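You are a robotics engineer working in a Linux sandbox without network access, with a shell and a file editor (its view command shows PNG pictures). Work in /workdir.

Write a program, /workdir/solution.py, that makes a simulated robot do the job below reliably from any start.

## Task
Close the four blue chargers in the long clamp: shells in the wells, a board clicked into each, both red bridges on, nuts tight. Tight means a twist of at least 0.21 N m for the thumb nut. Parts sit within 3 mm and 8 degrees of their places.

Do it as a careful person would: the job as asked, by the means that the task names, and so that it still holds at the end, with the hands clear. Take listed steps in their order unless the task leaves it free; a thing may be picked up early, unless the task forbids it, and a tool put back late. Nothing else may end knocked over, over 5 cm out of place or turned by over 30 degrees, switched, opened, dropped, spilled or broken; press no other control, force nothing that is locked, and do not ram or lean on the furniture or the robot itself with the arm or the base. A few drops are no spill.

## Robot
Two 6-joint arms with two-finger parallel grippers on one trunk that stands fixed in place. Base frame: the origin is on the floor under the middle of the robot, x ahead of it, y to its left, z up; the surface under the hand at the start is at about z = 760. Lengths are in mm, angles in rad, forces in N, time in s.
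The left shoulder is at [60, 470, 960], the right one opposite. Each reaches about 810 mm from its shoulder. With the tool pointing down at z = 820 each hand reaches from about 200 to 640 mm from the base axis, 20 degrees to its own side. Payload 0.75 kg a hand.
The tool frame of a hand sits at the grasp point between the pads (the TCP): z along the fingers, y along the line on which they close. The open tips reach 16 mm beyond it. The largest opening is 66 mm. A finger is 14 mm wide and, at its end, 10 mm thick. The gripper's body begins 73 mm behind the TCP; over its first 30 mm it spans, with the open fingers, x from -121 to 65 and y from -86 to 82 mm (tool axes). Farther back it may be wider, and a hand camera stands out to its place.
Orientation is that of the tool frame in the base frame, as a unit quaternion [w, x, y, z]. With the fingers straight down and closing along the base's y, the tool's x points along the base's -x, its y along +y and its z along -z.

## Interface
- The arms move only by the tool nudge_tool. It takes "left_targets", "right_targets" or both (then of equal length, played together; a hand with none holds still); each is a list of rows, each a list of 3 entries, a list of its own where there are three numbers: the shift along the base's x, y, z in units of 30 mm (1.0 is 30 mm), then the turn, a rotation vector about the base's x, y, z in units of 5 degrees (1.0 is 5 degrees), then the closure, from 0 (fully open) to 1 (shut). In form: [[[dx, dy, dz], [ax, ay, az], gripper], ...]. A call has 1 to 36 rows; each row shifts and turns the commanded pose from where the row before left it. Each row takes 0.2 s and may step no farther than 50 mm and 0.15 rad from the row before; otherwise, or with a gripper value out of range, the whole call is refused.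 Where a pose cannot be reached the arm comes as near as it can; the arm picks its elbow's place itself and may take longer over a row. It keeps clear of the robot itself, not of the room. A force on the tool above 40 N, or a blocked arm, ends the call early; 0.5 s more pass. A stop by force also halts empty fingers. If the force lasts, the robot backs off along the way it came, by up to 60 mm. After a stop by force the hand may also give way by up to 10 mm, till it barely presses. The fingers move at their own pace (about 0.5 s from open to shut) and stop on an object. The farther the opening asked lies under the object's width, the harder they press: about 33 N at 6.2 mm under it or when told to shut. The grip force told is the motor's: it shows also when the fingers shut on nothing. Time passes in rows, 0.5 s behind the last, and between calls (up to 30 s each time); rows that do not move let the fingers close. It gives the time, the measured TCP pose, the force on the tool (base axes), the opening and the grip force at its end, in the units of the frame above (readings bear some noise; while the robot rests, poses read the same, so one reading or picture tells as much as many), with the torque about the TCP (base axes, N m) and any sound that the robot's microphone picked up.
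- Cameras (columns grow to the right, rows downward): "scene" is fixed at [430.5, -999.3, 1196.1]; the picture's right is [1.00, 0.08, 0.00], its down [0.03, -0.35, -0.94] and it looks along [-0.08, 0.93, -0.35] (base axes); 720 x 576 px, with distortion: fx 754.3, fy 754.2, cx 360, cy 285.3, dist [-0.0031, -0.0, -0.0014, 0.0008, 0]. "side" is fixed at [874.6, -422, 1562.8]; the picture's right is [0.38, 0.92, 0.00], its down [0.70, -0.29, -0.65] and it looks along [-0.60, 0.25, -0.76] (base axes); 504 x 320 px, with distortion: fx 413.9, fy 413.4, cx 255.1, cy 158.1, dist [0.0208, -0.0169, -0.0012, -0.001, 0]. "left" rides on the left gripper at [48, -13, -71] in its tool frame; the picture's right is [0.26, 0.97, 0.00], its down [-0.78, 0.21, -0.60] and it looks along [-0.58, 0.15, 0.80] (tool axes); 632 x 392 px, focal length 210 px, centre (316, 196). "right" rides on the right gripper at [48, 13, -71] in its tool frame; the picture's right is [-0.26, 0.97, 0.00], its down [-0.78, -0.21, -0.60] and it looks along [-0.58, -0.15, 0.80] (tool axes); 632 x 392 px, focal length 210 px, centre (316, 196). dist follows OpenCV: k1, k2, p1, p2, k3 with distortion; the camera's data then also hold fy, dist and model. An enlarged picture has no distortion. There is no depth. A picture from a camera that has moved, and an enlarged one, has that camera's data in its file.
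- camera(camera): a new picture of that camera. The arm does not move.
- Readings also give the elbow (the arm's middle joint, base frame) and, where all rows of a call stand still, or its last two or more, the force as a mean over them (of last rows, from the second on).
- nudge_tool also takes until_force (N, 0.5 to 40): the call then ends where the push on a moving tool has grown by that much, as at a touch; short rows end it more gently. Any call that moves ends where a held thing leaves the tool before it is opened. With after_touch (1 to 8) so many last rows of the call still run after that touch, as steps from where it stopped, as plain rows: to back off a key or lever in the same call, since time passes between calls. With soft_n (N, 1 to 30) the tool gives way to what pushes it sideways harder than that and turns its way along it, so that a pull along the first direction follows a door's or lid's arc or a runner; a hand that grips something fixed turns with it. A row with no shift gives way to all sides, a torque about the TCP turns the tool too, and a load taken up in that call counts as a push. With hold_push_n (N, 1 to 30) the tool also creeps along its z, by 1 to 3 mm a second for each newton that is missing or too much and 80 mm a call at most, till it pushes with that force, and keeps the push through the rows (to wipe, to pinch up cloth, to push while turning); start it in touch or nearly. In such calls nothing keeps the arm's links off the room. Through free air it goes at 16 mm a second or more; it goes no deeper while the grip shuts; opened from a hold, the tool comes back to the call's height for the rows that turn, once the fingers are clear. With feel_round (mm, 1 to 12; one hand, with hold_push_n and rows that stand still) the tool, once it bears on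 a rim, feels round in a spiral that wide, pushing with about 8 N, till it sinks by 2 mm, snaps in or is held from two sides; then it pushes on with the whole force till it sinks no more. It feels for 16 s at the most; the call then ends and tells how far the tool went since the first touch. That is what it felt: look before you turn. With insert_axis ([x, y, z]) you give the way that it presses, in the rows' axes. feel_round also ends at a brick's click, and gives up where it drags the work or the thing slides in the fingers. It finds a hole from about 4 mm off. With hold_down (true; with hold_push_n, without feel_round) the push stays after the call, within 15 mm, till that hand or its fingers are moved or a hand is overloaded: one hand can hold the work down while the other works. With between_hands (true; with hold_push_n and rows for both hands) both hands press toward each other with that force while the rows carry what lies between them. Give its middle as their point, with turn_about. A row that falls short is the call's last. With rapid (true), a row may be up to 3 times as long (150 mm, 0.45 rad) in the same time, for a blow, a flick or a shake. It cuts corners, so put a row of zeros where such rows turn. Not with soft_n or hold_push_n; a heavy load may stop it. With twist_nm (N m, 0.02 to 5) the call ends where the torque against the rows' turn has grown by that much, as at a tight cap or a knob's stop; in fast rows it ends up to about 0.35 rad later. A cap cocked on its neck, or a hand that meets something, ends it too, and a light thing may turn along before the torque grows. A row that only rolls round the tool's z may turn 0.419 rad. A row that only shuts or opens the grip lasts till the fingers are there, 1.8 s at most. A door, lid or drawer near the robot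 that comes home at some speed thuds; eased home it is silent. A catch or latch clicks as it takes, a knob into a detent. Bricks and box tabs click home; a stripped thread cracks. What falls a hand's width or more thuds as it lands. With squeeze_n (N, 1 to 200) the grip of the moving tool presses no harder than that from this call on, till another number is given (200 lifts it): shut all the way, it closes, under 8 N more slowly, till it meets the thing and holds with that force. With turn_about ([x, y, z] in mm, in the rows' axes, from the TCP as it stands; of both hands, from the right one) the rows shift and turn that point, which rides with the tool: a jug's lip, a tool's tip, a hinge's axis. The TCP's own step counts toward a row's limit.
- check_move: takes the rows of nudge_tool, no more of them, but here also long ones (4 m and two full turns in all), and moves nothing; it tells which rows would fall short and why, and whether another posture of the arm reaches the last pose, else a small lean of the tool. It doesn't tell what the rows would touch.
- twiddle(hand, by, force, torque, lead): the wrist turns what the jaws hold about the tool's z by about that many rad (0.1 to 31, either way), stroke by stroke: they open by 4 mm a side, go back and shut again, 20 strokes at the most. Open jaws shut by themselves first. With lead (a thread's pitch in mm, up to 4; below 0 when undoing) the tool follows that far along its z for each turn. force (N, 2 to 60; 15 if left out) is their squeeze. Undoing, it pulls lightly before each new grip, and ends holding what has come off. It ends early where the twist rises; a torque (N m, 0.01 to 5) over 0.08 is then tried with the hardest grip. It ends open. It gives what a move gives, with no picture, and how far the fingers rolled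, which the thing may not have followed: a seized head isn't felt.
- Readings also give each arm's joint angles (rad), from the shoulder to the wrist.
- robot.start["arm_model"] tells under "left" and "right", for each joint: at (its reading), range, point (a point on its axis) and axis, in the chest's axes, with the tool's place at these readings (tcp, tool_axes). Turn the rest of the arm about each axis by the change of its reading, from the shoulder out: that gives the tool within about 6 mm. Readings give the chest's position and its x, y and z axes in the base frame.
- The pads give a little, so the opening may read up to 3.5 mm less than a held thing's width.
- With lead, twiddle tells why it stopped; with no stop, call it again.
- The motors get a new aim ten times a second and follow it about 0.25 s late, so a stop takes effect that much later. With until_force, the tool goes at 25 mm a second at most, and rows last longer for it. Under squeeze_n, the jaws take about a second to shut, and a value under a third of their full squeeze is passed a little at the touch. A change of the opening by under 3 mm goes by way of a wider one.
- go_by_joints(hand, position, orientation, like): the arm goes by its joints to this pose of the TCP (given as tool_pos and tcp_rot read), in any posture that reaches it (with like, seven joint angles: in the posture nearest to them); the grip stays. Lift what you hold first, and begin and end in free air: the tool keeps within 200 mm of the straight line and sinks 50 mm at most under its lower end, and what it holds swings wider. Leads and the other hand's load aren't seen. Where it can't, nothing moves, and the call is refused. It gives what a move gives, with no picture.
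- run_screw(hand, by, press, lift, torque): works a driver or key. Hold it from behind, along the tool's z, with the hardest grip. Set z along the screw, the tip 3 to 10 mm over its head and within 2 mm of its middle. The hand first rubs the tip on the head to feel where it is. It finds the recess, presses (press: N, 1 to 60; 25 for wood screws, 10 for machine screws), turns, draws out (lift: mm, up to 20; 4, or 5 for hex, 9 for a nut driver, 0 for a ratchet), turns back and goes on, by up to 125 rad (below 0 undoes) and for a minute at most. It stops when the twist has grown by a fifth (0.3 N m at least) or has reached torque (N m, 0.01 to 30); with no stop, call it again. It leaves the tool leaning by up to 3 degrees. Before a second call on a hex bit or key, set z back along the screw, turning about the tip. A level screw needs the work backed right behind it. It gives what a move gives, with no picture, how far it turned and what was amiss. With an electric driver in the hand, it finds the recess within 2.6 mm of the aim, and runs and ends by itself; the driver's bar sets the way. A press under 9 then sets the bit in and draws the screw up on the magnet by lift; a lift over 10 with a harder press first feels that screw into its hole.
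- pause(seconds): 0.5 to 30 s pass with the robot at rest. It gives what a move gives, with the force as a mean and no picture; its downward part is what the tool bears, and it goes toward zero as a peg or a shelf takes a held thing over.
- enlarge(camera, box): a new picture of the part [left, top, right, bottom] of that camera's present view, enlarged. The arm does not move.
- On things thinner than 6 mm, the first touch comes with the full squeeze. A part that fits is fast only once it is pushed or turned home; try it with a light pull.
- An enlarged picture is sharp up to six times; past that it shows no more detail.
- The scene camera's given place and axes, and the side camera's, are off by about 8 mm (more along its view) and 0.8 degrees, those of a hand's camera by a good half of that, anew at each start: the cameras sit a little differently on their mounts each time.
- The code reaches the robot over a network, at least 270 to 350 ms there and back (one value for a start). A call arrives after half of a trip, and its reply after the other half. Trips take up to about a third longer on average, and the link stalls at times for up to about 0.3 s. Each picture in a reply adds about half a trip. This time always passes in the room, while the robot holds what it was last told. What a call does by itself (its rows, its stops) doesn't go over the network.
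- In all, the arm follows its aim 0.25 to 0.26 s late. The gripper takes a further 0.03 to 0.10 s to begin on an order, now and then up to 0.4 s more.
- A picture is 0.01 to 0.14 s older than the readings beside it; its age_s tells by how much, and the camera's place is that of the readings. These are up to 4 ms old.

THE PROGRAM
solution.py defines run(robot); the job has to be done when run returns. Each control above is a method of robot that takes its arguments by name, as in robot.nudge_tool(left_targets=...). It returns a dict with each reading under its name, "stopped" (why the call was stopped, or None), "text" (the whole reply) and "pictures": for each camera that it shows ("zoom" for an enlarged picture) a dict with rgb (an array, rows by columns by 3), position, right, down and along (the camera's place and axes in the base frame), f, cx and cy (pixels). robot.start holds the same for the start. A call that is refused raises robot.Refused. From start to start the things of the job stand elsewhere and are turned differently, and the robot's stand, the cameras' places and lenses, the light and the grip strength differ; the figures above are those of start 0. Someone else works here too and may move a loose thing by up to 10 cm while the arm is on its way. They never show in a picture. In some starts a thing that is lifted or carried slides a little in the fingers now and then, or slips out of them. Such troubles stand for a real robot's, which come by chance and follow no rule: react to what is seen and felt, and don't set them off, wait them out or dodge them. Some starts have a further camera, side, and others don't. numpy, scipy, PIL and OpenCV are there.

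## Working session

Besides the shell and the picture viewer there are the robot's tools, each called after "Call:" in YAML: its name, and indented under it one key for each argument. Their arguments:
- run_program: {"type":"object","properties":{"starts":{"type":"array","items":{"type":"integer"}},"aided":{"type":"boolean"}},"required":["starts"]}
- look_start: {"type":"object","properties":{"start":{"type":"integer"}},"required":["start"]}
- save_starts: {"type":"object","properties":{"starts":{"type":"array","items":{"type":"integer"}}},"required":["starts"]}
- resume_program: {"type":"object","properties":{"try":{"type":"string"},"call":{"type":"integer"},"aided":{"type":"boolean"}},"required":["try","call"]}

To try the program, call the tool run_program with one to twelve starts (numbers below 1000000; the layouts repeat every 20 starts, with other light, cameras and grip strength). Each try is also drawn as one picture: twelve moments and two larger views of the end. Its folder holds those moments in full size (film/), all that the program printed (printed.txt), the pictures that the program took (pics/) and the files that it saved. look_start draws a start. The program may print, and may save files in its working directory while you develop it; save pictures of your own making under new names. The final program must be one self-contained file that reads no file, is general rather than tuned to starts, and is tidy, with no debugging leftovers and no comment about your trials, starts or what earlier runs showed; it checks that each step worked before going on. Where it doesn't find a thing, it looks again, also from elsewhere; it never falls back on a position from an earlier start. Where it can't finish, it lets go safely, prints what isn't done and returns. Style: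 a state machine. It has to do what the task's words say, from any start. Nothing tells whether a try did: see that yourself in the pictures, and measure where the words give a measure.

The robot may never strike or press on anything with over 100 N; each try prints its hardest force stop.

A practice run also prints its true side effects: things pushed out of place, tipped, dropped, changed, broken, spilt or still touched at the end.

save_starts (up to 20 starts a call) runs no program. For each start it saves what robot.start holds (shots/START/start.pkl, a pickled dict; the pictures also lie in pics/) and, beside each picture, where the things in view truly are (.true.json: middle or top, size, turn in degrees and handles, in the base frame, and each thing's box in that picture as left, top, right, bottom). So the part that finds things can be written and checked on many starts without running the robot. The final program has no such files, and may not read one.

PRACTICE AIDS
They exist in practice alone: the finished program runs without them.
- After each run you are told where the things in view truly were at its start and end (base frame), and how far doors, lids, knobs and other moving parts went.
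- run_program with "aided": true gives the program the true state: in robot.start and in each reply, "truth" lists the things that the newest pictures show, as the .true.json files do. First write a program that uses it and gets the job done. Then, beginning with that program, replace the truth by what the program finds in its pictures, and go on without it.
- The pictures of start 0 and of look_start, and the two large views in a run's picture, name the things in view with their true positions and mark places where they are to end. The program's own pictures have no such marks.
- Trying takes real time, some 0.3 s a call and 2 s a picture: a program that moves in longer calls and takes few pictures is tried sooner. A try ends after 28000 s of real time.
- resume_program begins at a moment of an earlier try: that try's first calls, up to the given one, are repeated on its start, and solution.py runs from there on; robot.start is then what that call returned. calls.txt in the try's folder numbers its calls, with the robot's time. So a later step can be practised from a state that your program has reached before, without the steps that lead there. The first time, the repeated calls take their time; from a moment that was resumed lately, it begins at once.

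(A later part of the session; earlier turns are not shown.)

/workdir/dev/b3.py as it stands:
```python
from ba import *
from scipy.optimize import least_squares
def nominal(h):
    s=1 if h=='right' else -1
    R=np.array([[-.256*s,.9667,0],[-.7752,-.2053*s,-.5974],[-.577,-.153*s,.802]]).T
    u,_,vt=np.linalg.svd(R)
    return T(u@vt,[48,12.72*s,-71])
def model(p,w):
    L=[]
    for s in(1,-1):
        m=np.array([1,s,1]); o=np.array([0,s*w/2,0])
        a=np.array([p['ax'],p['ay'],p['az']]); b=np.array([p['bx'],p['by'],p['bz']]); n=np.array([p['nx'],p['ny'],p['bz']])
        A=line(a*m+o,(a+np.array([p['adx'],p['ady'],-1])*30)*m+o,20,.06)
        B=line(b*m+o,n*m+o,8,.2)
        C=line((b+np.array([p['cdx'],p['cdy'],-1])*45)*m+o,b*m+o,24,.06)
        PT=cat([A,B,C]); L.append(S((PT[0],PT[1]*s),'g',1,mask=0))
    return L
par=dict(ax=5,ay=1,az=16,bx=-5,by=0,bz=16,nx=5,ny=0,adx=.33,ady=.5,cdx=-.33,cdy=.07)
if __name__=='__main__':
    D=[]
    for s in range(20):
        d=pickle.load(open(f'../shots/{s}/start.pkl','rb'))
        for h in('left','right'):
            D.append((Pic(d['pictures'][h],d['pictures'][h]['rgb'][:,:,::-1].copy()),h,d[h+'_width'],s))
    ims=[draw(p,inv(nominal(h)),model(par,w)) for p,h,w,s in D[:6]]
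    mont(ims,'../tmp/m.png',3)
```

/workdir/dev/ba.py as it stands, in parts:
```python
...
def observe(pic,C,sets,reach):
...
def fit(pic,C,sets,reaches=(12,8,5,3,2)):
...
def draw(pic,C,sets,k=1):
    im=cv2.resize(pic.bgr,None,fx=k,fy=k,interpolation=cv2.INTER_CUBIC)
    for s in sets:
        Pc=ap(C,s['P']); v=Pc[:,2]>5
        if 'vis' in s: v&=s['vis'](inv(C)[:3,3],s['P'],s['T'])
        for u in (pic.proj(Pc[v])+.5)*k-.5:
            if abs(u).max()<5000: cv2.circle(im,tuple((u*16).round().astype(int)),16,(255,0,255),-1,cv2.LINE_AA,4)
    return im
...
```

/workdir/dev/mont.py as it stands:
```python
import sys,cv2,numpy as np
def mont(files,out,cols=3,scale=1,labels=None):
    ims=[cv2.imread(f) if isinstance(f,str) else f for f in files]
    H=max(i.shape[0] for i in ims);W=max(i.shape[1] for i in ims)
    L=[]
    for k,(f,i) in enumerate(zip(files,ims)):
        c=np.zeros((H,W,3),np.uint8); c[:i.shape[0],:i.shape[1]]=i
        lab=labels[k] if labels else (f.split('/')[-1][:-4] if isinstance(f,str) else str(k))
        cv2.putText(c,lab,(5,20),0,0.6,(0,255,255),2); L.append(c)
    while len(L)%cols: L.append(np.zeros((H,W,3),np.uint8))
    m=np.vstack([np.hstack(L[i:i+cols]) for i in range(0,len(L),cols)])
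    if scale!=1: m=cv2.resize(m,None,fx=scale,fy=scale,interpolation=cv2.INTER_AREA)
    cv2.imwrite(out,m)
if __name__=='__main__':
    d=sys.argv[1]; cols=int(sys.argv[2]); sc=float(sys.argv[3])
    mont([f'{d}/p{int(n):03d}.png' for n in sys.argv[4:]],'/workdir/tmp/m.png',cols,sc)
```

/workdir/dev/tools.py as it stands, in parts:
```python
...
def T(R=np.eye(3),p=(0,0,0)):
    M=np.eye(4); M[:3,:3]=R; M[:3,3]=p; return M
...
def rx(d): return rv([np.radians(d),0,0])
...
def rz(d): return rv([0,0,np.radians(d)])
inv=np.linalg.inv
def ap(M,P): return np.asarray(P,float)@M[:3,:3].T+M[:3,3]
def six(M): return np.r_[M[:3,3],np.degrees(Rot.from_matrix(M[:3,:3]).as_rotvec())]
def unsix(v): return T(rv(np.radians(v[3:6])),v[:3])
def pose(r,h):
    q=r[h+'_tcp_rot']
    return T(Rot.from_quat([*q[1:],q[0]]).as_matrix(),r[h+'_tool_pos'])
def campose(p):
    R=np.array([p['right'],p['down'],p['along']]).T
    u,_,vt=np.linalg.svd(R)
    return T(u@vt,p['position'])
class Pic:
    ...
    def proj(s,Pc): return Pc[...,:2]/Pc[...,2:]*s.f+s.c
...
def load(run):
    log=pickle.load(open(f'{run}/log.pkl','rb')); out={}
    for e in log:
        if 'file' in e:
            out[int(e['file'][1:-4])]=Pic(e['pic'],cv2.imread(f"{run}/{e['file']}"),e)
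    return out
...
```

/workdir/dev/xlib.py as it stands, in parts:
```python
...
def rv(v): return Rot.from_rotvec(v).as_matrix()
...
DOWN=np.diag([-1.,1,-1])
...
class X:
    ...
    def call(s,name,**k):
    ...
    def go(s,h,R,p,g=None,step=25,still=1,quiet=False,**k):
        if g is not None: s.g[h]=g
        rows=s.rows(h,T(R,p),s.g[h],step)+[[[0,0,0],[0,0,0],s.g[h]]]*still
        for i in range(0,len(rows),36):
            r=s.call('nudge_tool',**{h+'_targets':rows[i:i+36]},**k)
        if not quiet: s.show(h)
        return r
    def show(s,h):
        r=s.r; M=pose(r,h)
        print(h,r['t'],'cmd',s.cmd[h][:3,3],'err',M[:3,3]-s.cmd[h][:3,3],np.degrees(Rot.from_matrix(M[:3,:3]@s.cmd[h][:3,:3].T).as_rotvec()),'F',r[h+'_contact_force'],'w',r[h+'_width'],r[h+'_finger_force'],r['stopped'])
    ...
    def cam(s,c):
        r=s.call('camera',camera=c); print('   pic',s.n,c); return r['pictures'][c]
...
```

View /workdir/tmp/m.png

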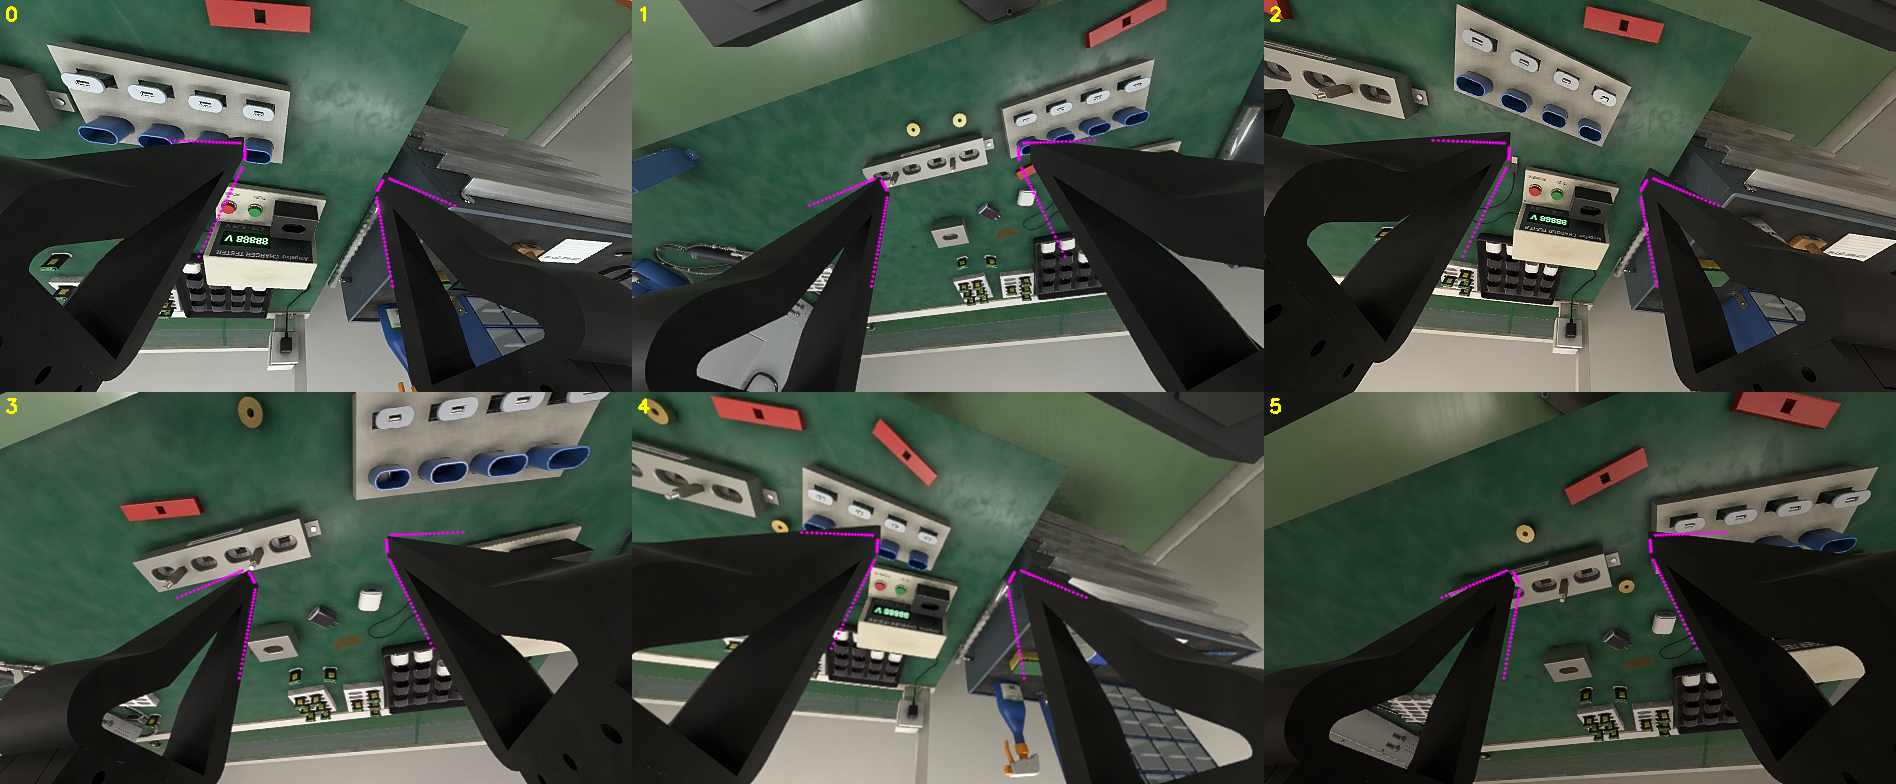

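```bash
cd /workdir/dev; cat > b4.py <<'E'
from b3 import *
from scipy.sparse import lil_matrix
par.update(adx=.27,ady=.42)
D=[]
for s in range(20):
    d=pickle.load(open(f'../shots/{s}/start.pkl','rb'))
    for h in('left','right'):
        D.append((Pic(d['pictures'][h],d['pictures'][h]['rgb'][:,:,::-1].copy()),h,d[h+'_width'],len(D)))
P3=load('../runs/003_start12')
for k in (57,58,59,60,7,8,29,30): D.append((P3[k],'right',P3[k].e['r']['right_width'],25))
def prep(p):
    p.ch={'g':60*np.log(p.bgr[...,1].astype(np.float32)+10)}; p.dark=None
def search(p,h,w):
    img=cv2.GaussianBlur(p.ch['g'],(0,0),1.2); gx=cv2.Sobel(img,cv2.CV_32F,1,0)/8; gy=cv2.Sobel(img,cv2.CV_32F,0,1)/8
    sets=model(par,w); P=np.vstack([s['P'] for s in sets]); Tn=np.vstack([s['T'] for s in sets]); C=inv(nominal(h))
    Pc=ap(C,P); uv=p.proj(Pc); t=p.proj(Pc+.05*Tn@C[:3,:3].T)-uv; t/=np.linalg.norm(t,axis=1)[:,None]; n=np.stack([t[:,1],-t[:,0]],1)
    g=np.stack(np.meshgrid(np.arange(-9,9.1,.75),np.arange(-9,9.1,.75),np.arange(-18,18.1,1.5)),-1).reshape(-1,3)
    U=p.proj(Pc[None]+g[:,None]).astype(np.float32)
    e=cv2.remap(gx,U[...,0],U[...,1],1)*n[:,0]+cv2.remap(gy,U[...,0],U[...,1],1)*n[:,1]
    sc=np.clip(e,-3,8).mean(1); return g[sc.argmax()],sc.max()
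X=np.zeros((40,6))
for p,h,w,i in D: prep(p)
for p,h,w,i in D[:40]:
    X[i,:3],sc=search(p,h,w)
free=['ax','ay','az','bx','by','bz','nx','ny','adx','ady','cdx','cdy']; p0=dict(par)
for reach in (5,3,2,2):
    obs=[observe(p,unsix(X[i])@inv(nominal(h)),model(par,w),reach*p.f/210) for p,h,w,i in D]
    def res(v):
        pp=dict(zip(free,v[:len(free)])); Y=v[len(free):].reshape(-1,6); out=[]; cache={}
        for (p,h,w,i),(m,n,wt) in zip(D,obs):
            if w not in cache: cache[w]=np.vstack([s['P'] for s in model(pp,w)])
            r=((p.proj(ap(unsix(Y[i])@inv(nominal(h)),cache[w]))-m)*n).sum(1)*np.sqrt(wt)/.4
            out.append(np.sign(r)*np.sqrt(np.log1p(r*r)))
        out.append((Y/[2.5,2.5,6,.35,.35,.35]).ravel())
        out.append([(pp[k]-p0[k])/(3 if 'd' not in k else .3) for k in free])
        return np.concatenate(out)
    v0=np.r_[[par[k] for k in free],X.ravel()]
    nr=len(res(v0)); sp=lil_matrix((nr,len(v0)),dtype=int); sp[:,:len(free)]=1; o=0
    for (p,h,w,i),(m,n,wt) in zip(D,obs): sp[o:o+len(m),len(free)+6*i:len(free)+6*i+6]=1; o+=len(m)
    for j in range(240): sp[o+j,len(free)+j]=1
    from scipy.optimize._numdiff import approx_derivative
    for it in range(8):
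        J=approx_derivative(res,v0,method='2-point',abs_step=1e-4,sparsity=sp).toarray(); r=res(v0)
        v0=v0-.8*np.linalg.lstsq(J,r,rcond=None)[0]
    par.update(zip(free,v0[:len(free)])); X=v0[len(free):].reshape(-1,6)
    print({k:round(float(v),3) for k,v in par.items()},np.median(abs(res(v0)))*.4)
print(np.sqrt(np.diag(np.linalg.inv(J.T@J)))[:len(free)])
print(X); print(X[::2].mean(0),X[1::2].mean(0),X.std(0))
ims=[draw(p,unsix(X[i])@inv(nominal(h)),model(par,w))[100:300,150:480] for p,h,w,i in D[:40]]
mont(ims[:30],'../tmp/m.png',6)
E
time python3 b4.py
```

```text
{'ax': 7.429, 'ay': 1.62, 'az': 17.6, 'bx': -1.396, 'by': 0.095, 'bz': 14.707, 'nx': 7.08, 'ny': 0.069, 'adx': 0.199, 'ady': 0.447, 'cdx': -0.366, 'cdy': 0.102} 0.11029659894609814
{'ax': 8.045, 'ay': 2.395, 'az': 15.433, 'bx': -1.358, 'by': 0.081, 'bz': 14.786, 'nx': 5.015, 'ny': 0.083, 'adx': 0.206, 'ady': 0.432, 'cdx': -0.364, 'cdy': 0.101} 0.1029373664063412
{'ax': 7.767, 'ay': 1.614, 'az': 16.964, 'bx': -1.34, 'by': 0.079, 'bz': 14.724, 'nx': 5.096, 'ny': 0.077, 'adx': 0.205, 'ady': 0.436, 'cdx': -0.364, 'cdy': 0.102} 0.09582724462017392
{'ax': 7.998, 'ay': 2.185, 'az': 15.763, 'bx': -1.359, 'by': 0.078, 'bz': 14.79, 'nx': 4.916, 'ny': 0.078, 'adx': 0.206, 'ady': 0.433, 'cdx': -0.364, 'cdy': 0.102} 0.09741791035700789
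[0.75 1.21 2.69 0.59 0.03 0.74 3.   0.03 0.   0.01 0.   0.  ]
[[ -1.12   0.68   2.38   0.53  -0.13   0.32]
 [  3.9    2.57  -3.2    0.13  -0.17  -0.42]
 [ -1.29  -2.41   3.55   0.24   0.4    0.45]
 [  1.38   1.68   5.04  -0.31   0.11  -0.05]
 [  2.6    0.32  -4.76   0.09   0.18   0.1 ]
 [ -0.98   1.41   0.39   0.05   0.07  -0.17]
 [  2.53   4.39   0.63  -0.19  -0.03  -0.51]
 [  5.03   0.61   2.15   0.48   0.3   -0.45]
 [ -2.58   1.23  -6.05   0.22  -0.36  -0.26]
 [  3.36   4.3    1.43  -0.39   0.71   0.24]
 [  2.81  -0.81  11.44  -0.24   0.05  -0.45]
 [ -0.59   2.26  -6.19   0.08   0.21  -0.19]
 [  5.46   4.15  -4.87  -0.06   0.22   0.26]
 [  2.68   0.09  -4.38  -0.13  -0.25   0.13]
 [ -1.59  -3.19  -2.54   0.05   0.15  -0.07]
 [ -0.66   2.11   1.05  -0.15   0.1    0.38]
 [  0.3    0.87   1.63   0.4    0.12   0.05]
 [  3.07  -2.17  11.42   0.11   0.14  -0.11]
 [ -2.49   2.28   3.88   0.51   0.29  -0.38]
 [  2.61  -0.99   2.35   0.3    0.26  -0.43]
 [  2.1   -5.78  -7.25   0.42   0.04   0.18]
 [ -3.12   0.57 -12.51  -0.08   0.31  -0.23]
 [  1.16   6.27  11.35  -0.2    0.44  -0.07]
 [  0.21  -2.08  -6.47   0.3    0.35   0.3 ]
 [ -3.59  -6.8   -6.32   0.07   0.12  -0.8 ]
 [  1.9   -2.83   4.98  -0.3    0.16  -0.04]
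 [ -5.71  -3.34   6.39   0.13  -0.24  -0.11]
 [ -1.85  -1.06   2.79   0.26   0.08  -0.02]
 [  0.34  -3.07  -0.75   0.39  -0.17   0.05]
 [  1.19   1.88  -6.41  -0.03  -0.1   -0.13]
 [ -0.61   0.3   -3.33   0.11  -0.32  -0.12]
 [ -0.43  -0.08  -4.44   0.02  -0.19  -0.31]
 [  6.75   5.21 -10.88  -0.23  -0.46  -0.23]
 [  1.63   0.71  -3.13  -0.42   0.32  -0.25]
 [  2.7    1.24   5.52  -0.18   0.51  -0.02]
 [ -3.43  -1.08   2.77  -0.28   0.09   0.29]
 [  1.13   2.11   1.98  -0.04  -0.17   0.46]
 [ -3.48  -1.81   3.43  -0.08   0.12   0.1 ]
 [ -1.25   0.08   8.83  -0.08   0.04  -0.23]
 [  2.05  -3.2   -4.31  -0.15   0.18   0.04]]
[ 0.38  0.19  0.54  0.1   0.03 -0.07] [ 0.72  0.14 -0.66 -0.03  0.14 -0.07] [2.7  2.79 5.78 0.25 0.25 0.28]
real	0m22.670s
user	0m27.208s
sys	0m1.806s
```

View /workdir/tmp/m.png

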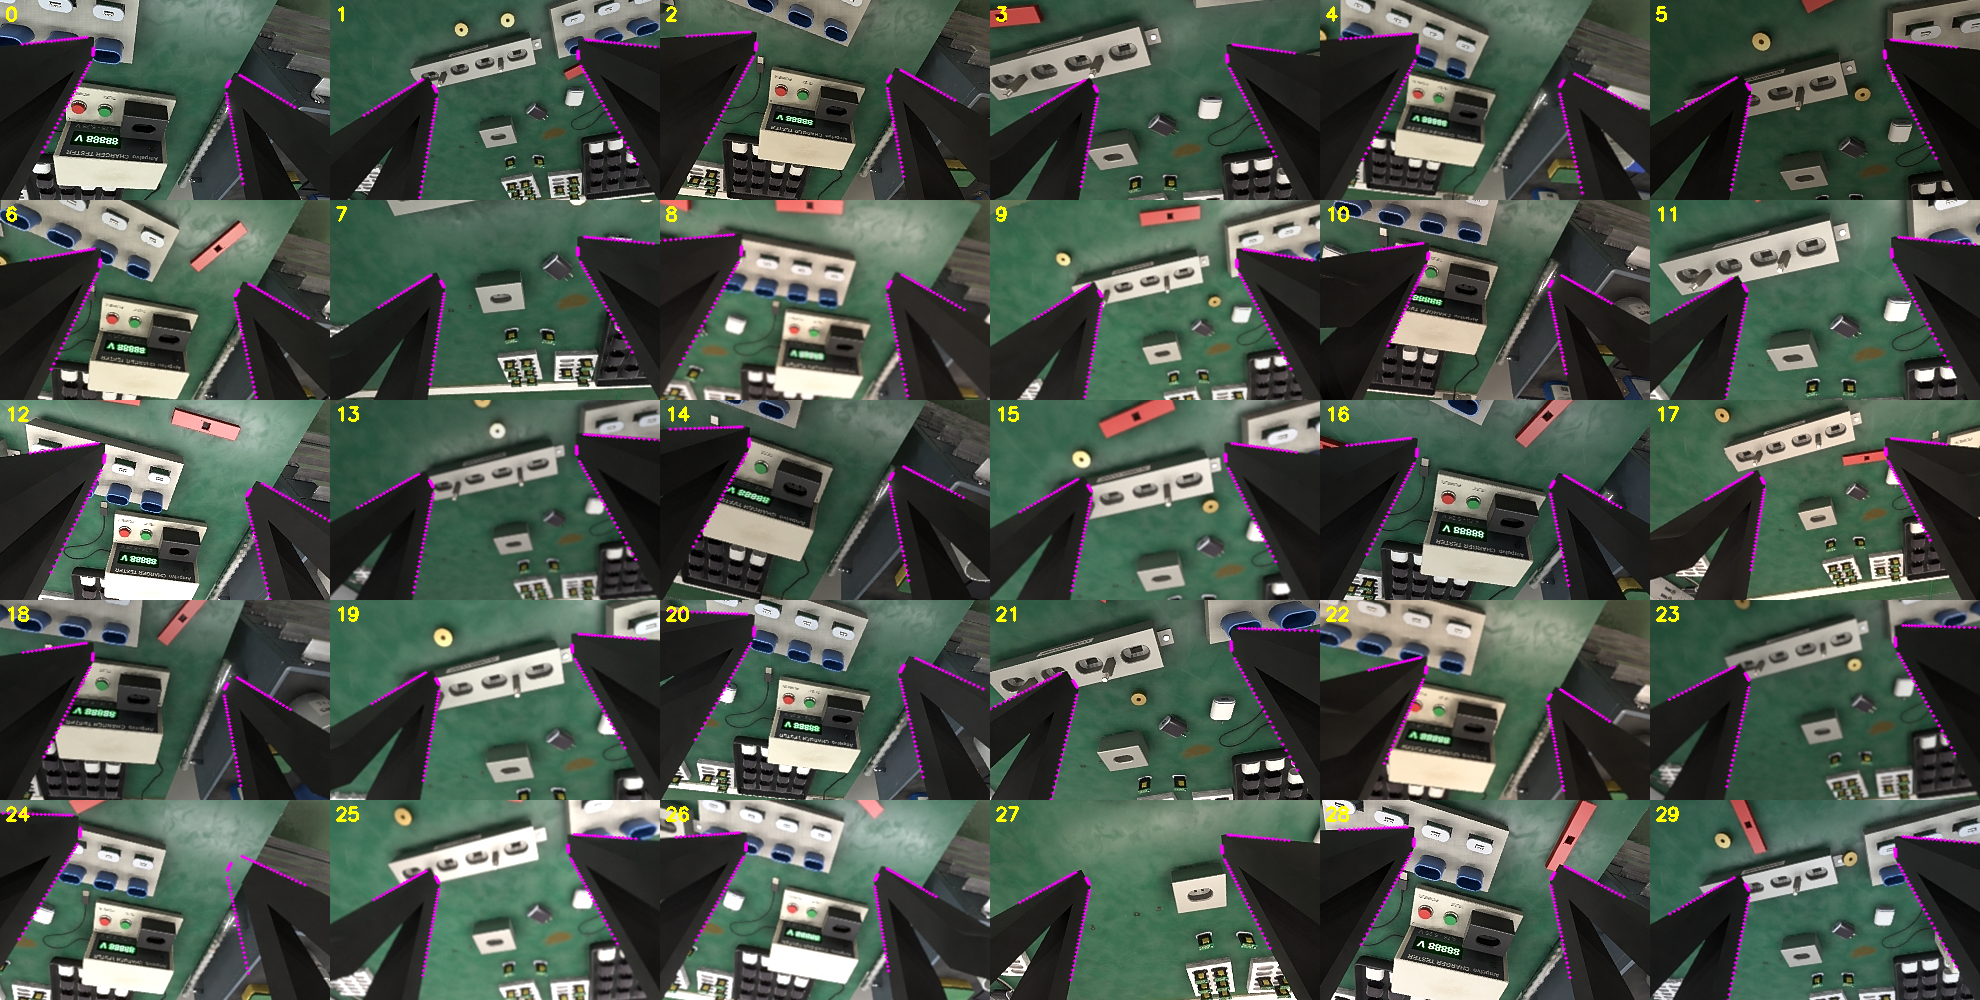

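```bash
cd /workdir/dev; cat > kin.py <<'E'
SIDE={'right':1,'left':-1}
UP=np.hypot(60,300); UPA=np.arctan2(60,300); FORE=300.; HAND=199.7
def _ry(a): c,s=np.cos(a),np.sin(a); return np.array([[c,0,s],[0,1,0],[-s,0,c]])
def _rz(a): c,s=np.cos(a),np.sin(a); return np.array([[c,-s,0],[s,c,0],[0,0,1]])
def fk(h,q):
    s=SIDE[h]; B=_rz(s*q[0]); F=B@_ry(q[1]+q[2])
    w=np.array([60,-470*s,960.])+B@_ry(q[1]+UPA)[:,2]*UP+F[:,2]*FORE
    R=F@_rz(s*q[3])@_ry(q[4])@_rz(s*q[5])
    return T(R,w+R[:,2]*HAND)
def ik(h,M):
    s=SIDE[h]; w=M[:3,3]-M[:3,2]*HAND-[60,-470*s,960.]
    d=np.linalg.norm(w); a=np.arctan2(np.hypot(w[0],w[1]),w[2])
    bend=np.arccos(np.clip((d*d-UP**2-FORE**2)/2/UP/FORE,-1,1))
    up=a-np.arctan2(FORE*np.sin(bend),UP+FORE*np.cos(bend)); yaw=np.arctan2(w[1],w[0])
    W=(_rz(yaw)@_ry(up+bend)).T@M[:3,:3]
    return np.array([s*yaw,up-UPA,bend+UPA,s*np.arctan2(W[1,2],W[0,2]),np.arccos(W[2,2]),s*np.arctan2(W[2,1],-W[2,0])])
def joints(r,h): return np.delete(r[h+'_joint angles'],2)
E
python3 - <<'E'
from tools import *
exec(open('kin.py').read())
log=pickle.load(open('../runs/003_start12/log.pkl','rb'))
qp=None
for i,e in enumerate(log):
    if e['name']=='camera':
        r=e['r']; q=joints(r,'right'); M=pose(r,'right'); qc=ik('right',e['cmd']['right'])
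        print(six(inv(fk('right',q))@M), ((q-qc)*1000).round(), np.sign(qc-qp) if qp is not None else '', six(inv(M)@campose(e['pic']))[:3])
        qp=qc
print(log[1]['reply'].keys())
E
cat > e2.py <<'E'
def main(x):
    h='right'
    x.go(h,rx(15)@rz(-90)@DOWN,(445,-190,900),still=3)
    q0=ik(h,x.cmd[h])
    seq=list(range(1,11))+list(range(9,-11,-1))+list(range(-9,5))
    for n,k in enumerate(seq):
        M=fk(h,q0+k*.004)
        x.go(h,M[:3,:3],M[:3,3],still=0,quiet=True)
        print(k*4,((joints(x.r,h)-q0)*1000).round(),x.r[h+'_contact_force'],x.r[h+'_ft_torque'],x.r['t'])
        if n%2==0: x.cam(h)
    for i in range(5):
        x.call('pause',seconds=2); print(((joints(x.r,h)-q0)*1000).round(),x.r[h+'_contact_force'])
    # dither
    for rep in range(4):
        q1=q0+np.random.RandomState(rep).uniform(-.05,.05,6)
        M=fk(h,q1); x.go(h,M[:3,:3],M[:3,3],still=0,quiet=True); print('plain',((joints(x.r,h)-q1)*1000).round())
        rows=[]
        for a in (.03,-.025,.02,-.016,.013,-.01,.007,-.004,0):
            rows+=x.rows(h,fk(h,q1+a),0,step=50,astep=8)
            rows+=[[[0,0,0],[0,0,0],0]]
        x.call('nudge_tool',right_targets=rows); print('dither',((joints(x.r,h)-q1)*1000).round(),x.r[h+'_contact_force'])
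E
cat xlib.py kin.py e2.py > ../solution.py
```

```text
[ 0.42 -0.06  0.37  0.05  0.11  0.09] [ -1. -16.  -8.   3.   9.  -1.]  [ 48.22  12.66 -70.39]
[ 0.47 -0.16 -0.27  0.03  0.03  0.11] [ -0. -12.  22.   0. -14.  -0.] [ 1.  1. -1.  0.  1.  1.] [ 47.89  12.94 -70.37]
[0.79 0.01 0.22 0.06 0.1  0.11] [-2. 18. 10.  0. -6. -2.] [-1. -1.  1.  0. -1. -1.] [ 47.84  12.41 -70.44]
[-0.17 -0.14 -0.39  0.04 -0.13 -0.01] [-6. 13.  8.  7.  0. -9.] [-1. -1.  1.  0. -1. -1.] [ 48.42  13.36 -70.37]
[ 0.49 -0.51  0.42  0.09 -0.06  0.09] [ -1. -10.  15.  10. -10.  -5.] [-1.  1. -1.  0.  1. -1.] [ 47.74  13.07 -70.49]
[-0.02  0.63 -0.34 -0.02 -0.04  0.04] [-13.  24.  -1.  17.  12. -15.] [ 1. -1.  1.  0.  1. -1.] [ 47.92  13.15 -70.48]
[-0.36  0.68  0.3  -0.09  0.01  0.1 ] [ -5.  21. -14.  17.  35. -17.] [-1. -1.  1.  0. -1. -1.] [ 47.97  12.62 -70.18]
[ 0.43  0.12 -0.29  0.   -0.03  0.07] [-11.  -3.   6.  19.  18. -20.] [ 1.  1. -1.  0.  1.  1.] [ 47.8   12.69 -70.51]
[ 0.18  0.53  0.46 -0.06 -0.03  0.04] [-15.  -7.  16.  19.   9. -22.] [ 1.  1. -1.  0.  1.  1.] [ 48.1   12.69 -70.47]
[ 0.24  0.21 -0.29 -0.08 -0.15  0.1 ] [ -7.  -4.  17.  19.   4. -12.] [ 1.  1. -1.  0.  1.  1.] [ 47.6   12.9  -70.68]
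[-0.35 -0.12 -1.29  0.09 -0.11  0.06] [ -0.  12.   0.  16.  16. -11.] [-1. -1.  1.  1. -1. -1.] [ 48.19  12.79 -70.35]
[ 0.61  0.06 -0.09 -0.08  0.08  0.11] [ -4.  41. -14.  19.  20.  -9.] [-1. -1.  1. -1.  1.  1.] [ 47.67  12.75 -70.29]
[-0.05 -0.85 -0.38 -0.   -0.06  0.11] [ 1. 22. 12.  2. -8. -3.] [0. 0. 0. 0. 0. 1.] [ 48.09  13.06 -70.67]
[-0.01 -0.32 -0.4  -0.1   0.01  0.05] [ 7. 28. -5. -9.  6.  2.] [-1. -1.  1.  0. -1.  1.] [ 48.07  12.7  -70.31]
[-0.17 -0.52  0.12 -0.   -0.02  0.03] [ 10.  18.   2. -16.   9.   8.] [-1. -1.  1.  0. -1.  1.] [ 48.11  12.74 -70.41]
[-0.21 -0.71 -0.08  0.07 -0.03 -0.08] [  6. -18.  19. -16.   4.  11.] [ 1.  1. -1.  0.  1.  1.] [ 48.57  12.84 -70.65]
[-0.55 -0.41 -0.08  0.02  0.08  0.13] [  8. -12.  19. -16.   4.  12.] [ 1.  1. -1.  0.  1.  1.] [ 48.71  12.6  -70.54]
[-0.31 -0.31 -0.93 -0.    0.13  0.04] [  7.  -9.  20. -16.   4.  10.] [ 1.  1. -1.  0.  1.  1.] [ 48.72  12.8  -70.18]
[-0.16 -0.55 -0.57 -0.08  0.05  0.16] [ 11.  16.  -8. -27.   0.  28.] [-1. -1.  1.  1. -1. -1.] [ 48.17  12.67 -70.3 ]
[ 0.2  -0.22 -0.17 -0.1  -0.08  0.11] [  2. -14.  11. -25.   5.  18.] [ 1.  1. -1.  1. -1.  1.] [ 47.93  12.88 -70.5 ]
[-0.44 -0.37 -0.19 -0.02 -0.18  0.1 ] [  5.  -8.  10. -23.   3.  21.] [ 1.  1. -1. -1. -1.  1.] [ 47.96  12.68 -70.53]
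[-0.28 -0.55  0.03  0.08  0.02  0.03] [  4.  -4.   2. -29.   4.  26.] [ 1.  1. -1. -1. -1.  1.] [ 48.02  12.75 -70.15]
[-0.1   0.23 -1.03 -0.05  0.05  0.11] [  7.   0.  -0. -31.  14.  27.] [ 1.  1. -1. -1. -1.  1.] [ 48.45  12.83 -70.17]
[-0.05  0.31 -0.6  -0.01  0.02  0.02] [  4.   3.  -1. -29.  12.  21.] [ 1.  1. -1. -1.  1.  1.] [ 48.1   12.69 -70.73]
[-0.09 -0.58 -0.05 -0.02  0.04 -0.06] [ 18.  16.   1. -14.   6.  21.] [-1. -1.  1. -1.  1.  1.] [ 48.28  13.05 -70.41]
[ 0.31 -0.58  0.12  0.01 -0.07  0.11] [ 6.  7. -6.  0. 15.  4.] [-1. -1.  1.  0. -1. -1.] [ 47.95  13.03 -70.64]
[ 0.69 -0.34  0.09 -0.    0.04 -0.12] [ -5.  11.  -1.  14.  -1. -16.] [ 1. -1.  1. -1. -1.  1.] [ 48.33  12.93 -70.48]
dict_keys(['stopped', 'text', 'taken', 'truth'])
```

Call:
run_program:
  starts: [12,3]

```text
start 12: the program ran to its end; ended at 103 s after 80 calls; force stops 0; side effects: none; picture: runs/004_start12/film.png
truly, at the start (base frame, mm): blue shell middle [472.0, 80.0, 793.0], turned -90.0 degrees; blue shell middle [472.0, 20.0, 793.0], turned -90.0 degrees; blue shell middle [472.0, -40.0, 793.0], turned -90.0 degrees; blue shell middle [472.0, -100.0, 793.0], turned -90.0 degrees; red bridge middle [331.0, -9.0, 767.0], turned 129.0 degrees; red bridge middle [340.0, -194.0, 767.0], turned 157.0 degrees; tested board middle [418.0, 80.0, 791.0], turned -90.0 degrees; tested board middle [418.0, 20.0, 791.0], turned -90.0 degrees; tested board middle [418.0, -40.0, 791.0], turned -90.0 degrees; tested board middle [418.0, -100.0, 791.0], turned -90.0 degrees; thumb nut middle [302.0, -388.0, 768.0], turned 41.0 degrees; thumb nut middle [364.0, -403.0, 768.0], turned -41.0 degrees; grey kit tray middle [445.0, -10.0, 774.0], turned -90.0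 degrees; fitted charger board middle [617.0, -114.0, 770.0], turned -105.0 degrees; fitted charger board middle [641.0, -216.0, 770.0], turned -50.0 degrees; charger middle [628.0, -117.0, 770.0], turned -105.0 degrees
truly, at the end (base frame, mm): blue shell middle [472.0, 80.0, 793.0], turned -90.0 degrees; blue shell middle [472.0, 20.0, 793.0], turned -90.0 degrees; blue shell middle [472.0, -40.0, 793.0], turned -90.0 degrees; blue shell middle [472.0, -100.0, 793.0], turned -90.0 degrees; red bridge middle [331.0, -9.0, 767.0], turned 129.0 degrees; red bridge middle [340.0, -194.0, 767.0], turned 157.0 degrees; tested board middle [418.0, 80.0, 791.0], turned -90.0 degrees; tested board middle [418.0, 20.0, 791.0], turned -90.0 degrees; tested board middle [418.0, -40.0, 791.0], turned -90.0 degrees; tested board middle [418.0, -100.0, 791.0], turned -90.0 degrees; thumb nut middle [302.0, -388.0, 768.0], turned 41.0 degrees; thumb nut middle [364.0, -403.0, 768.0], turned -41.0 degrees; grey kit tray middle [445.0, -10.0, 774.0], turned -90.0 degrees; fitted charger board middle [617.0, -114.0, 770.0], turned -105.0 degrees; charger middle [628.0, -117.0, 770.0], turned -105.0 degrees; fitted charger board middle [641.0, -216.0, 770.0], turned -50.0 degrees
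 [-0.1, 0.08, 0.06] 34.4
-12 [  1.  20. -13. -34.   0.  18.] [1.8, 0.6, -2.9] [-0.06, 0.2, -0.02] 35.5
   pic 12 right
-16 [ -4.  20. -21. -39.   0.  13.] [-0.2, -0.3, -3.8] [-0.01, 0.06, -0.01] 37.1
-20 [-10.  17. -30. -45.   0.  10.] [1.5, 1.2, -3.0] [-0.07, 0.1, 0.01] 38.2
   pic 13 right
-24 [-13.  10. -30. -46.  -5.   4.] [1.3, 1.2, -2.2] [-0.01, 0.15, -0.03] 39.8
-28 [-17.   5. -32. -53. -14.   3.] [3.3, 1.6, -2.3] [-0.01, 0.2, 0.0] 40.9
   pic 14 right
-32 [-20.   3. -35. -57. -15.  -1.] [-0.2, 0.4, -4.1] [0.04, 0.03, -0.03] 42.5
-36 [-25.  -2. -41. -64. -19.  -3.] [1.3, 1.5, -2.4] [-0.04, 0.19, 0.02] 43.6
   pic 15 right
-40 [-31.  -4. -46. -66. -19. -17.] [-0.8, 0.4, -3.7] [0.06, 0.05, -0.03] 45.2
-36 [-31.  -6. -48. -62. -22. -17.] [7.1, 4.0, 0.4] [-0.13, 0.11, 0.04] 46.3
   pic 16 right
-32 [-29.  -6. -44. -55. -24. -17.] [6.5, 2.9, -0.8] [0.07, -0.16, 0.0] 48.0
-28 [-22.  -6. -32. -55. -24. -11.] [6.3, 3.6, -0.2] [-0.04, 0.0, 0.06] 49.0
   pic 17 right
-24 [-20.  -8. -32. -52. -14.  -6.] [2.4, 0.6, -1.9] [0.0, -0.19, -0.01] 50.6
-20 [-17.  -8. -30. -48. -12.  -6.] [3.9, 2.3, 0.3] [0.02, -0.12, 0.02] 51.7
   pic 18 right
-16 [-10.  -8. -28. -46.  -7.  10.] [3.0, 0.9, -0.5] [0.04, -0.17, 0.05] 53.3
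-12 [ -4.  -8. -23. -45.  -5.  15.] [4.1, 1.9, 0.5] [0.0, -0.14, 0.05] 54.3
   pic 19 right
-8 [ -1.  -8. -21. -38.   2.  15.] [2.2, 0.1, 0.2] [0.06, -0.15, -0.02] 55.9
-4 [  3.  -8. -13. -27.   5.  17.] [0.4, -0.3, 1.1] [0.1, -0.15, 0.0] 57.2
   pic 20 right
0 [  8.  -6. -13. -29.   7.  25.] [0.8, -0.5, 1.4] [0.08, -0.08, 0.0] 58.8
4 [ 10.  -4.  -6. -27.  12.  25.] [1.7, 0.4, 3.0] [-0.07, 0.04, 0.03] 59.8
   pic 21 right
8 [ 11.   3.  -4. -20.  23.  27.] [-2.6, -1.2, 1.9] [0.05, -0.23, 0.01] 61.5
12 [ 17.   5.  -2. -18.  25.  32.] [1.6, -0.2, 1.7] [0.01, -0.19, -0.04] 62.5
   pic 22 right
16 [ 24.   5.  10. -11.  25.  36.] [0.5, 0.6, 0.8] [-0.02, -0.07, 0.02] 64.3
[22.  6. 12. -8. 25. 36.] [-0.6, 0.2, 1.5]
[22.  6. 12. -8. 26. 36.] [-0.9, -0.4, 1.3]
[22.  8. 13. -8. 26. 36.] [-1.5, -0.2, 1.0]
[22.  8. 13. -6. 26. 36.] [-1.8, -0.3, 2.2]
[22. 10. 13. -6. 26. 36.] [-1.0, -1.2, 1.3]
plain [ 10.  -6.   3. -25.  17.  22.]
dither [  8.   8.  -9. -30.  12.  24.] [4.1, 2.5, 0.7]
plain [ 12.   7.   2. -25.  17.  35.]
dither [  7.  11.  -5. -28.  14.  21.] [0.1, -0.4, -1.3]
plain [  5.  28.  -9. -30.   1.  21.]
dither [  9.   7.  -2. -23.  12.  25.] [-2.7, -2.3, -1.1]
plain [  5.  -8.   1. -26.  10.  21.]
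dither [  6.  13. -13. -26.  19.  23.] [0.0, -0.1, -0.8]

start 3: the program ran to its end; ended at 100 s after 80 calls; force stops 0; side effects: none; picture: runs/004_start3/film.png
truly, at the start (base frame, mm): blue shell middle [404.0, 7.0, 793.0], turned -103.0 degrees; blue shell middle [391.0, -51.0, 793.0], turned -103.0 degrees; blue shell middle [378.0, -110.0, 793.0], turned -103.0 degrees; blue shell middle [365.0, -168.0, 793.0], turned -103.0 degrees; red bridge middle [353.0, 136.0, 767.0], turned -32.0 degrees; red bridge middle [351.0, -371.0, 767.0], turned 82.0 degrees; tested board middle [352.0, 19.0, 791.0], turned -102.0 degrees; tested board middle [339.0, -39.0, 791.0], turned -102.0 degrees; tested board middle [326.0, -98.0, 791.0], turned -102.0 degrees; tested board middle [312.0, -156.0, 791.0], turned -102.0 degrees; thumb nut middle [480.0, -133.0, 768.0], turned 25.0 degrees; thumb nut middle [467.0, -233.0, 768.0], turned 178.0 degrees; grey kit tray middle [358.0, -74.0, 774.0], turned -103.0 degrees; fitted charger board middle [591.0, -266.0, 770.0], turned -50.0 degrees; charger middle [600.0, -258.0, 770.0], turned -50.0 degrees; closing jig middle [630.0, -380.0, 781.0], turned -90.0 degrees
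truly, at the end (base frame, mm): blue shell middle [404.0, 7.0, 793.0], turned -103.0 degrees; blue shell middle [391.0, -51.0, 793.0], turned -103.0 degrees; blue shell middle [378.0, -110.0, 793.0], turned -103.0 degrees; blue shell middle [365.0, -168.0, 793.0], turned -103.0 degrees; red bridge middle [353.0, 136.0, 767.0], turned -32.0 degrees; red bridge middle [351.0, -371.0, 767.0], turned 82.0 degrees; tested board middle [352.0, 19.0, 791.0], turned -102.0 degrees; tested board middle [339.0, -39.0, 791.0], turned -102.0 degrees; tested board middle [326.0, -98.0, 791.0], turned -102.0 degrees; tested board middle [312.0, -156.0, 791.0], turned -102.0 degrees; thumb nut middle [480.0, -133.0, 768.0], turned 25.0 degrees; thumb nut middle [467.0, -233.0, 768.0], turned 178.0 degrees; fitted charger board middle [567.0, -164.0, 770.0], turned -105.0 degrees; grey kit tray middle [358.0, -74.0, 774.0], turned -103.0 degrees; usb test plug middle [503.0, -75.0, 764.0], turned -90.0 degrees; charger middle [578.0, -167.0, 770.0], turned -105.0 degrees
.  22. -20. -36.  11.  17.] [3.3, 2.2, -1.1] [-0.03, 0.2, 0.02] 34.0
   pic 12 right
-16 [ -4.  19. -21. -38.   5.  11.] [1.1, 1.5, -1.5] [-0.08, 0.17, 0.03] 35.6
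-20 [ -8.  17. -28. -48.   4.  11.] [0.1, 0.5, -3.5] [0.01, -0.02, -0.05] 36.6
   pic 13 right
-24 [-13.  10. -30. -46.  -7.  -1.] [4.5, 3.1, -1.4] [-0.02, 0.16, 0.01] 38.1
-28 [-18.  10. -35. -48.  -7.  -3.] [0.8, 0.5, -2.9] [0.05, -0.01, -0.02] 39.3
   pic 14 right
-32 [-22.   6. -39. -57.  -7.  -3.] [0.3, 0.7, -2.2] [0.0, 0.03, 0.03] 40.8
-36 [-25.  -1. -41. -59. -12.  -6.] [0.3, 0.8, -1.9] [0.05, 0.01, -0.05] 41.9
   pic 15 right
-40 [-29.  -4. -46. -64. -17. -11.] [3.3, 1.9, -1.7] [-0.12, 0.15, 0.02] 43.4
-36 [-29.  -6. -46. -64. -21. -11.] [2.9, 1.9, -2.4] [0.0, 0.01, 0.02] 44.4
   pic 16 right
-32 [-27.  -6. -46. -59. -14. -10.] [1.3, 0.9, -1.5] [0.01, -0.13, 0.02] 46.0
-28 [-22.  -8. -46. -59.  -9.  -1.] [3.3, 1.4, -1.1] [0.07, -0.14, -0.01] 47.0
   pic 17 right
-24 [-18.  -8. -44. -53.  -5.  -1.] [4.0, 1.8, 0.7] [0.01, -0.15, 0.02] 48.5
-20 [-13.  -8. -44. -53.   0.   6.] [3.0, 1.0, 1.1] [0.03, -0.15, 0.01] 49.5
   pic 18 right
-16 [-11.  -8. -34. -41.   5.   6.] [0.8, 0.2, 0.2] [0.03, -0.18, -0.03] 51.1
-12 [ -6.  -8. -23. -39.   5.   8.] [2.7, 1.1, 1.6] [-0.07, 0.05, 0.08] 52.1
   pic 19 right
-8 [ -3.  -8. -16. -34.   5.   8.] [-0.4, -1.0, 0.3] [-0.02, -0.13, 0.0] 53.8
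-4 [  3.  -6. -14. -32.  12.  22.] [-2.2, -1.8, 1.0] [0.0, -0.22, 0.01] 54.8
   pic 20 right
0 [  6.  -4. -14. -29.  16.  24.] [1.5, -0.7, 1.7] [0.03, -0.12, 0.04] 56.3
4 [  8.  -2.  -6. -22.  16.  25.] [0.9, 0.4, 2.1] [-0.03, -0.03, 0.01] 57.4
   pic 21 right
8 [ 15.   5.  -4. -20.  25.  32.] [-1.5, -1.3, 0.9] [0.09, -0.15, -0.05] 59.0
12 [ 15.   6.   1. -15.  28.  32.] [1.6, 1.2, 2.5] [-0.06, 0.04, 0.03] 60.1
   pic 22 right
16 [ 20.  10.   7. -11.  30.  34.] [1.0, -0.1, 2.4] [-0.04, -0.08, -0.01] 61.5
[ 22.  10.   8. -11.  30.  36.] [-1.2, -1.5, 2.2]
[ 22.  12.   8. -11.  30.  36.] [-0.1, -0.4, 1.7]
[ 22.  12.  10. -11.  32.  36.] [-1.2, -1.4, 1.3]
[ 24.  13.  10. -11.  32.  36.] [-0.7, -1.2, 0.6]
[ 24.  13.  10. -11.  32.  36.] [-0.1, -1.2, 1.2]
plain [ 13.  -1.  -7. -27.  29.  22.]
dither [  3.  13. -14. -27.  24.  20.] [-2.4, -1.3, -0.3]
plain [  7.  12.  -3. -19.  27.  26.]
dither [  4.  14.  -8. -25.  19.  21.] [4.4, 0.8, 1.1]
plain [  3.  37. -18. -30.  15.  18.]
dither [  9.  16. -11. -26.  17.  23.] [1.4, 0.6, -0.6]
plain [  6.  -1.  -7. -26.  21.  23.]
dither [  8.  19. -16. -25.  21.  23.] [0.6, 1.0, -0.7]
```

```bash
cd /workdir/dev; python3 - <<'E'
from b1 import *
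exec(open('kin.py').read())
G,par=pickle.load(open('../tmp/Cs2.pkl','rb'))
pics=load('../runs/004_start12')
sets=model(par)
Hc=None
for k,p in pics.items():
    C,e,n=fit(p,inv(T(rx(-1)@p.M[:3,:3],p.M[:3,3]+[-2,0,3])),sets,(8,5,3,2,2))
    # apparent place of well 3 in reading space
    F=p.M@C
    print(k,round(e,2),n,ap(F,[460,-229,795]),six(F)[3:],((joints(p.e['r'],'right')-ik('right',p.e['cmd']['right']))*1000).round())
E
```

```text
1 0.2 330 [ 461.01 -225.97  790.33] [0.96 0.46 0.09] [  7.  -6. -10. -28.  10.  25.]
2 0.2 304 [ 460.99 -225.88  789.94] [0.91 0.41 0.11] [  5. -11.  -7. -23.   7.  20.]
3 0.19 292 [ 460.61 -226.14  790.03] [0.92 0.45 0.09] [  7. -14.  -1. -28.   1.  19.]
4 0.13 252 [ 460.54 -225.8   789.91] [1.02 0.44 0.  ] [  6.  -9.  -4. -27.   4.  24.]
5 0.15 236 [ 460.62 -225.99  789.64] [0.98 0.5  0.01] [  8.  -7.  -9. -30.   4.  23.]
6 0.17 225 [ 460.5  -226.13  789.61] [1.   0.45 0.01] [ 10.  -5.  -5. -23.  17.  24.]
7 0.15 234 [ 460.35 -226.25  789.78] [1.01 0.43 0.03] [ 13.   3.   1. -22.  18.  27.]
8 0.12 241 [ 460.5  -226.1   790.24] [1.03 0.49 0.01] [  9.  11.   2. -16.  17.  23.]
9 0.14 267 [ 460.75 -226.4   790.31] [0.99 0.41 0.02] [ 13.  19.   1. -25.  16.  29.]
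10 0.16 289 [ 460.89 -226.46  790.19] [0.98 0.42 0.04] [ 11.  25.   4. -22.  15.  28.]
11 0.17 297 [ 460.68 -226.28  790.24] [0.99 0.35 0.06] [ 14.  33.  -2. -27.  18.  36.]
12 0.17 310 [ 460.92 -226.18  790.73] [0.94 0.42 0.05] [ 13.  32.  -1. -22.  12.  30.]
13 0.18 319 [ 461.1  -226.51  790.75] [0.94 0.4  0.1 ] [ 10.  37. -10. -25.  20.  30.]
14 0.18 318 [ 461.25 -226.35  790.87] [0.87 0.46 0.11] [ 11.  33.  -4. -25.  14.  31.]
15 0.19 325 [ 461.35 -226.46  791.17] [0.88 0.46 0.13] [ 11.  34.  -5. -28.  17.  33.]
16 0.16 328 [ 461.48 -226.54  790.98] [0.82 0.52 0.15] [  5.  30. -12. -26.  14.  19.]
17 0.17 325 [ 461.66 -226.41  790.98] [0.86 0.47 0.11] [  6.  22.  -4. -27.   4.  17.]
18 0.16 328 [ 461.35 -226.4   790.75] [0.84 0.54 0.12] [  3.  12. -10. -28.   8.  14.]
19 0.22 330 [ 461.28 -226.1   790.68] [0.84 0.51 0.13] [  8.   4. -11. -33.   7.  27.]
20 0.22 327 [ 461.12 -226.11  790.75] [0.94 0.35 0.1 ] [  7.  -4.  -9. -23.   9.  21.]
21 0.22 324 [ 461.14 -226.29  790.44] [0.98 0.42 0.1 ] [  6.  -8. -10. -31.   8.  21.]
22 0.21 308 [ 460.87 -225.89  790.12] [0.91 0.44 0.11] [  5.  -7. -14. -30.  13.  20.]
```

```bash
cd /workdir/dev; cat > e3.py <<'E'
Z=[0,0,0]
def main(x):
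    h='right'
    for R,p in ((rx(25)@rz(-90)@DOWN,np.array([460,-290,900.])),(rz(-90)@DOWN,np.array([400,-100,890.]))):
      x.go(h,R,p,still=1)
      for up,n in ((15,2),(15,4),(25,3)):
        print('--',up,n)
        for rep in range(5):
            rows=[[[0,0,up/2/30],Z,0]]*2+[[Z,Z,0]]+[[[0,0,-up/n/30],Z,0]]*n
            x.call('nudge_tool',right_targets=rows); x.show(h)
      print('-- descent')
      for i in range(4):
        x.go(h,R,x.cmd[h][:3,3]-[0,0,3],still=0)
      print('-- ILC')
      for rep in range(3):
        tgt=T(R,p+np.random.RandomState(rep).uniform(-5,5,3))
        for i in range(5):
            M=pose(x.r,h); d=tgt[:3,3]-M[:3,3]; w=Rot.from_matrix(tgt[:3,:3]@M[:3,:3].T).as_rotvec()
            C=T(rv(w)@x.cmd[h][:3,:3],x.cmd[h][:3,3]+d)
            rows=x.rows(h,T(C[:3,:3],C[:3,3]+[0,0,18]),0,step=12)+[[Z,Z,0]]+x.rows(h,C,0,step=6.1)
            x.call('nudge_tool',right_targets=rows)
            M=pose(x.r,h); print(rep,M[:3,3]-tgt[:3,3],np.degrees(Rot.from_matrix(M[:3,:3]@tgt[:3,:3].T).as_rotvec()))
    x.go(h,DOWN,(330,-290,900),g=1)
    x.go(h,DOWN,(330,-290,800),g=1)
    for uf in (4,8,15):
        r=x.go(h,DOWN,x.cmd[h][:3,3]-[0,0,40],step=4,still=0,until_force=uf); print(r['text'][:100],'...',r['text'][-400:], r['right_tool_pos'])
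        x.cmd[h]=pose(x.r,h)
        x.go(h,x.cmd[h][:3,:3],x.cmd[h][:3,3],still=3)
        for i in range(4): x.go(h,x.cmd[h][:3,:3],x.cmd[h][:3,3]-[0,0,3],still=2); print(x.r['right_tool_pos'],x.r.get('right_mean force'))
        x.go(h,x.cmd[h][:3,:3],x.cmd[h][:3,3]+[0,0,35],still=1)
        x.go(h,x.cmd[h][:3,:3],x.cmd[h][:3,3]+[0,0,-12],still=1)
E
cat xlib.py kin.py e3.py > ../solution.py
```

```text
(no output)
```

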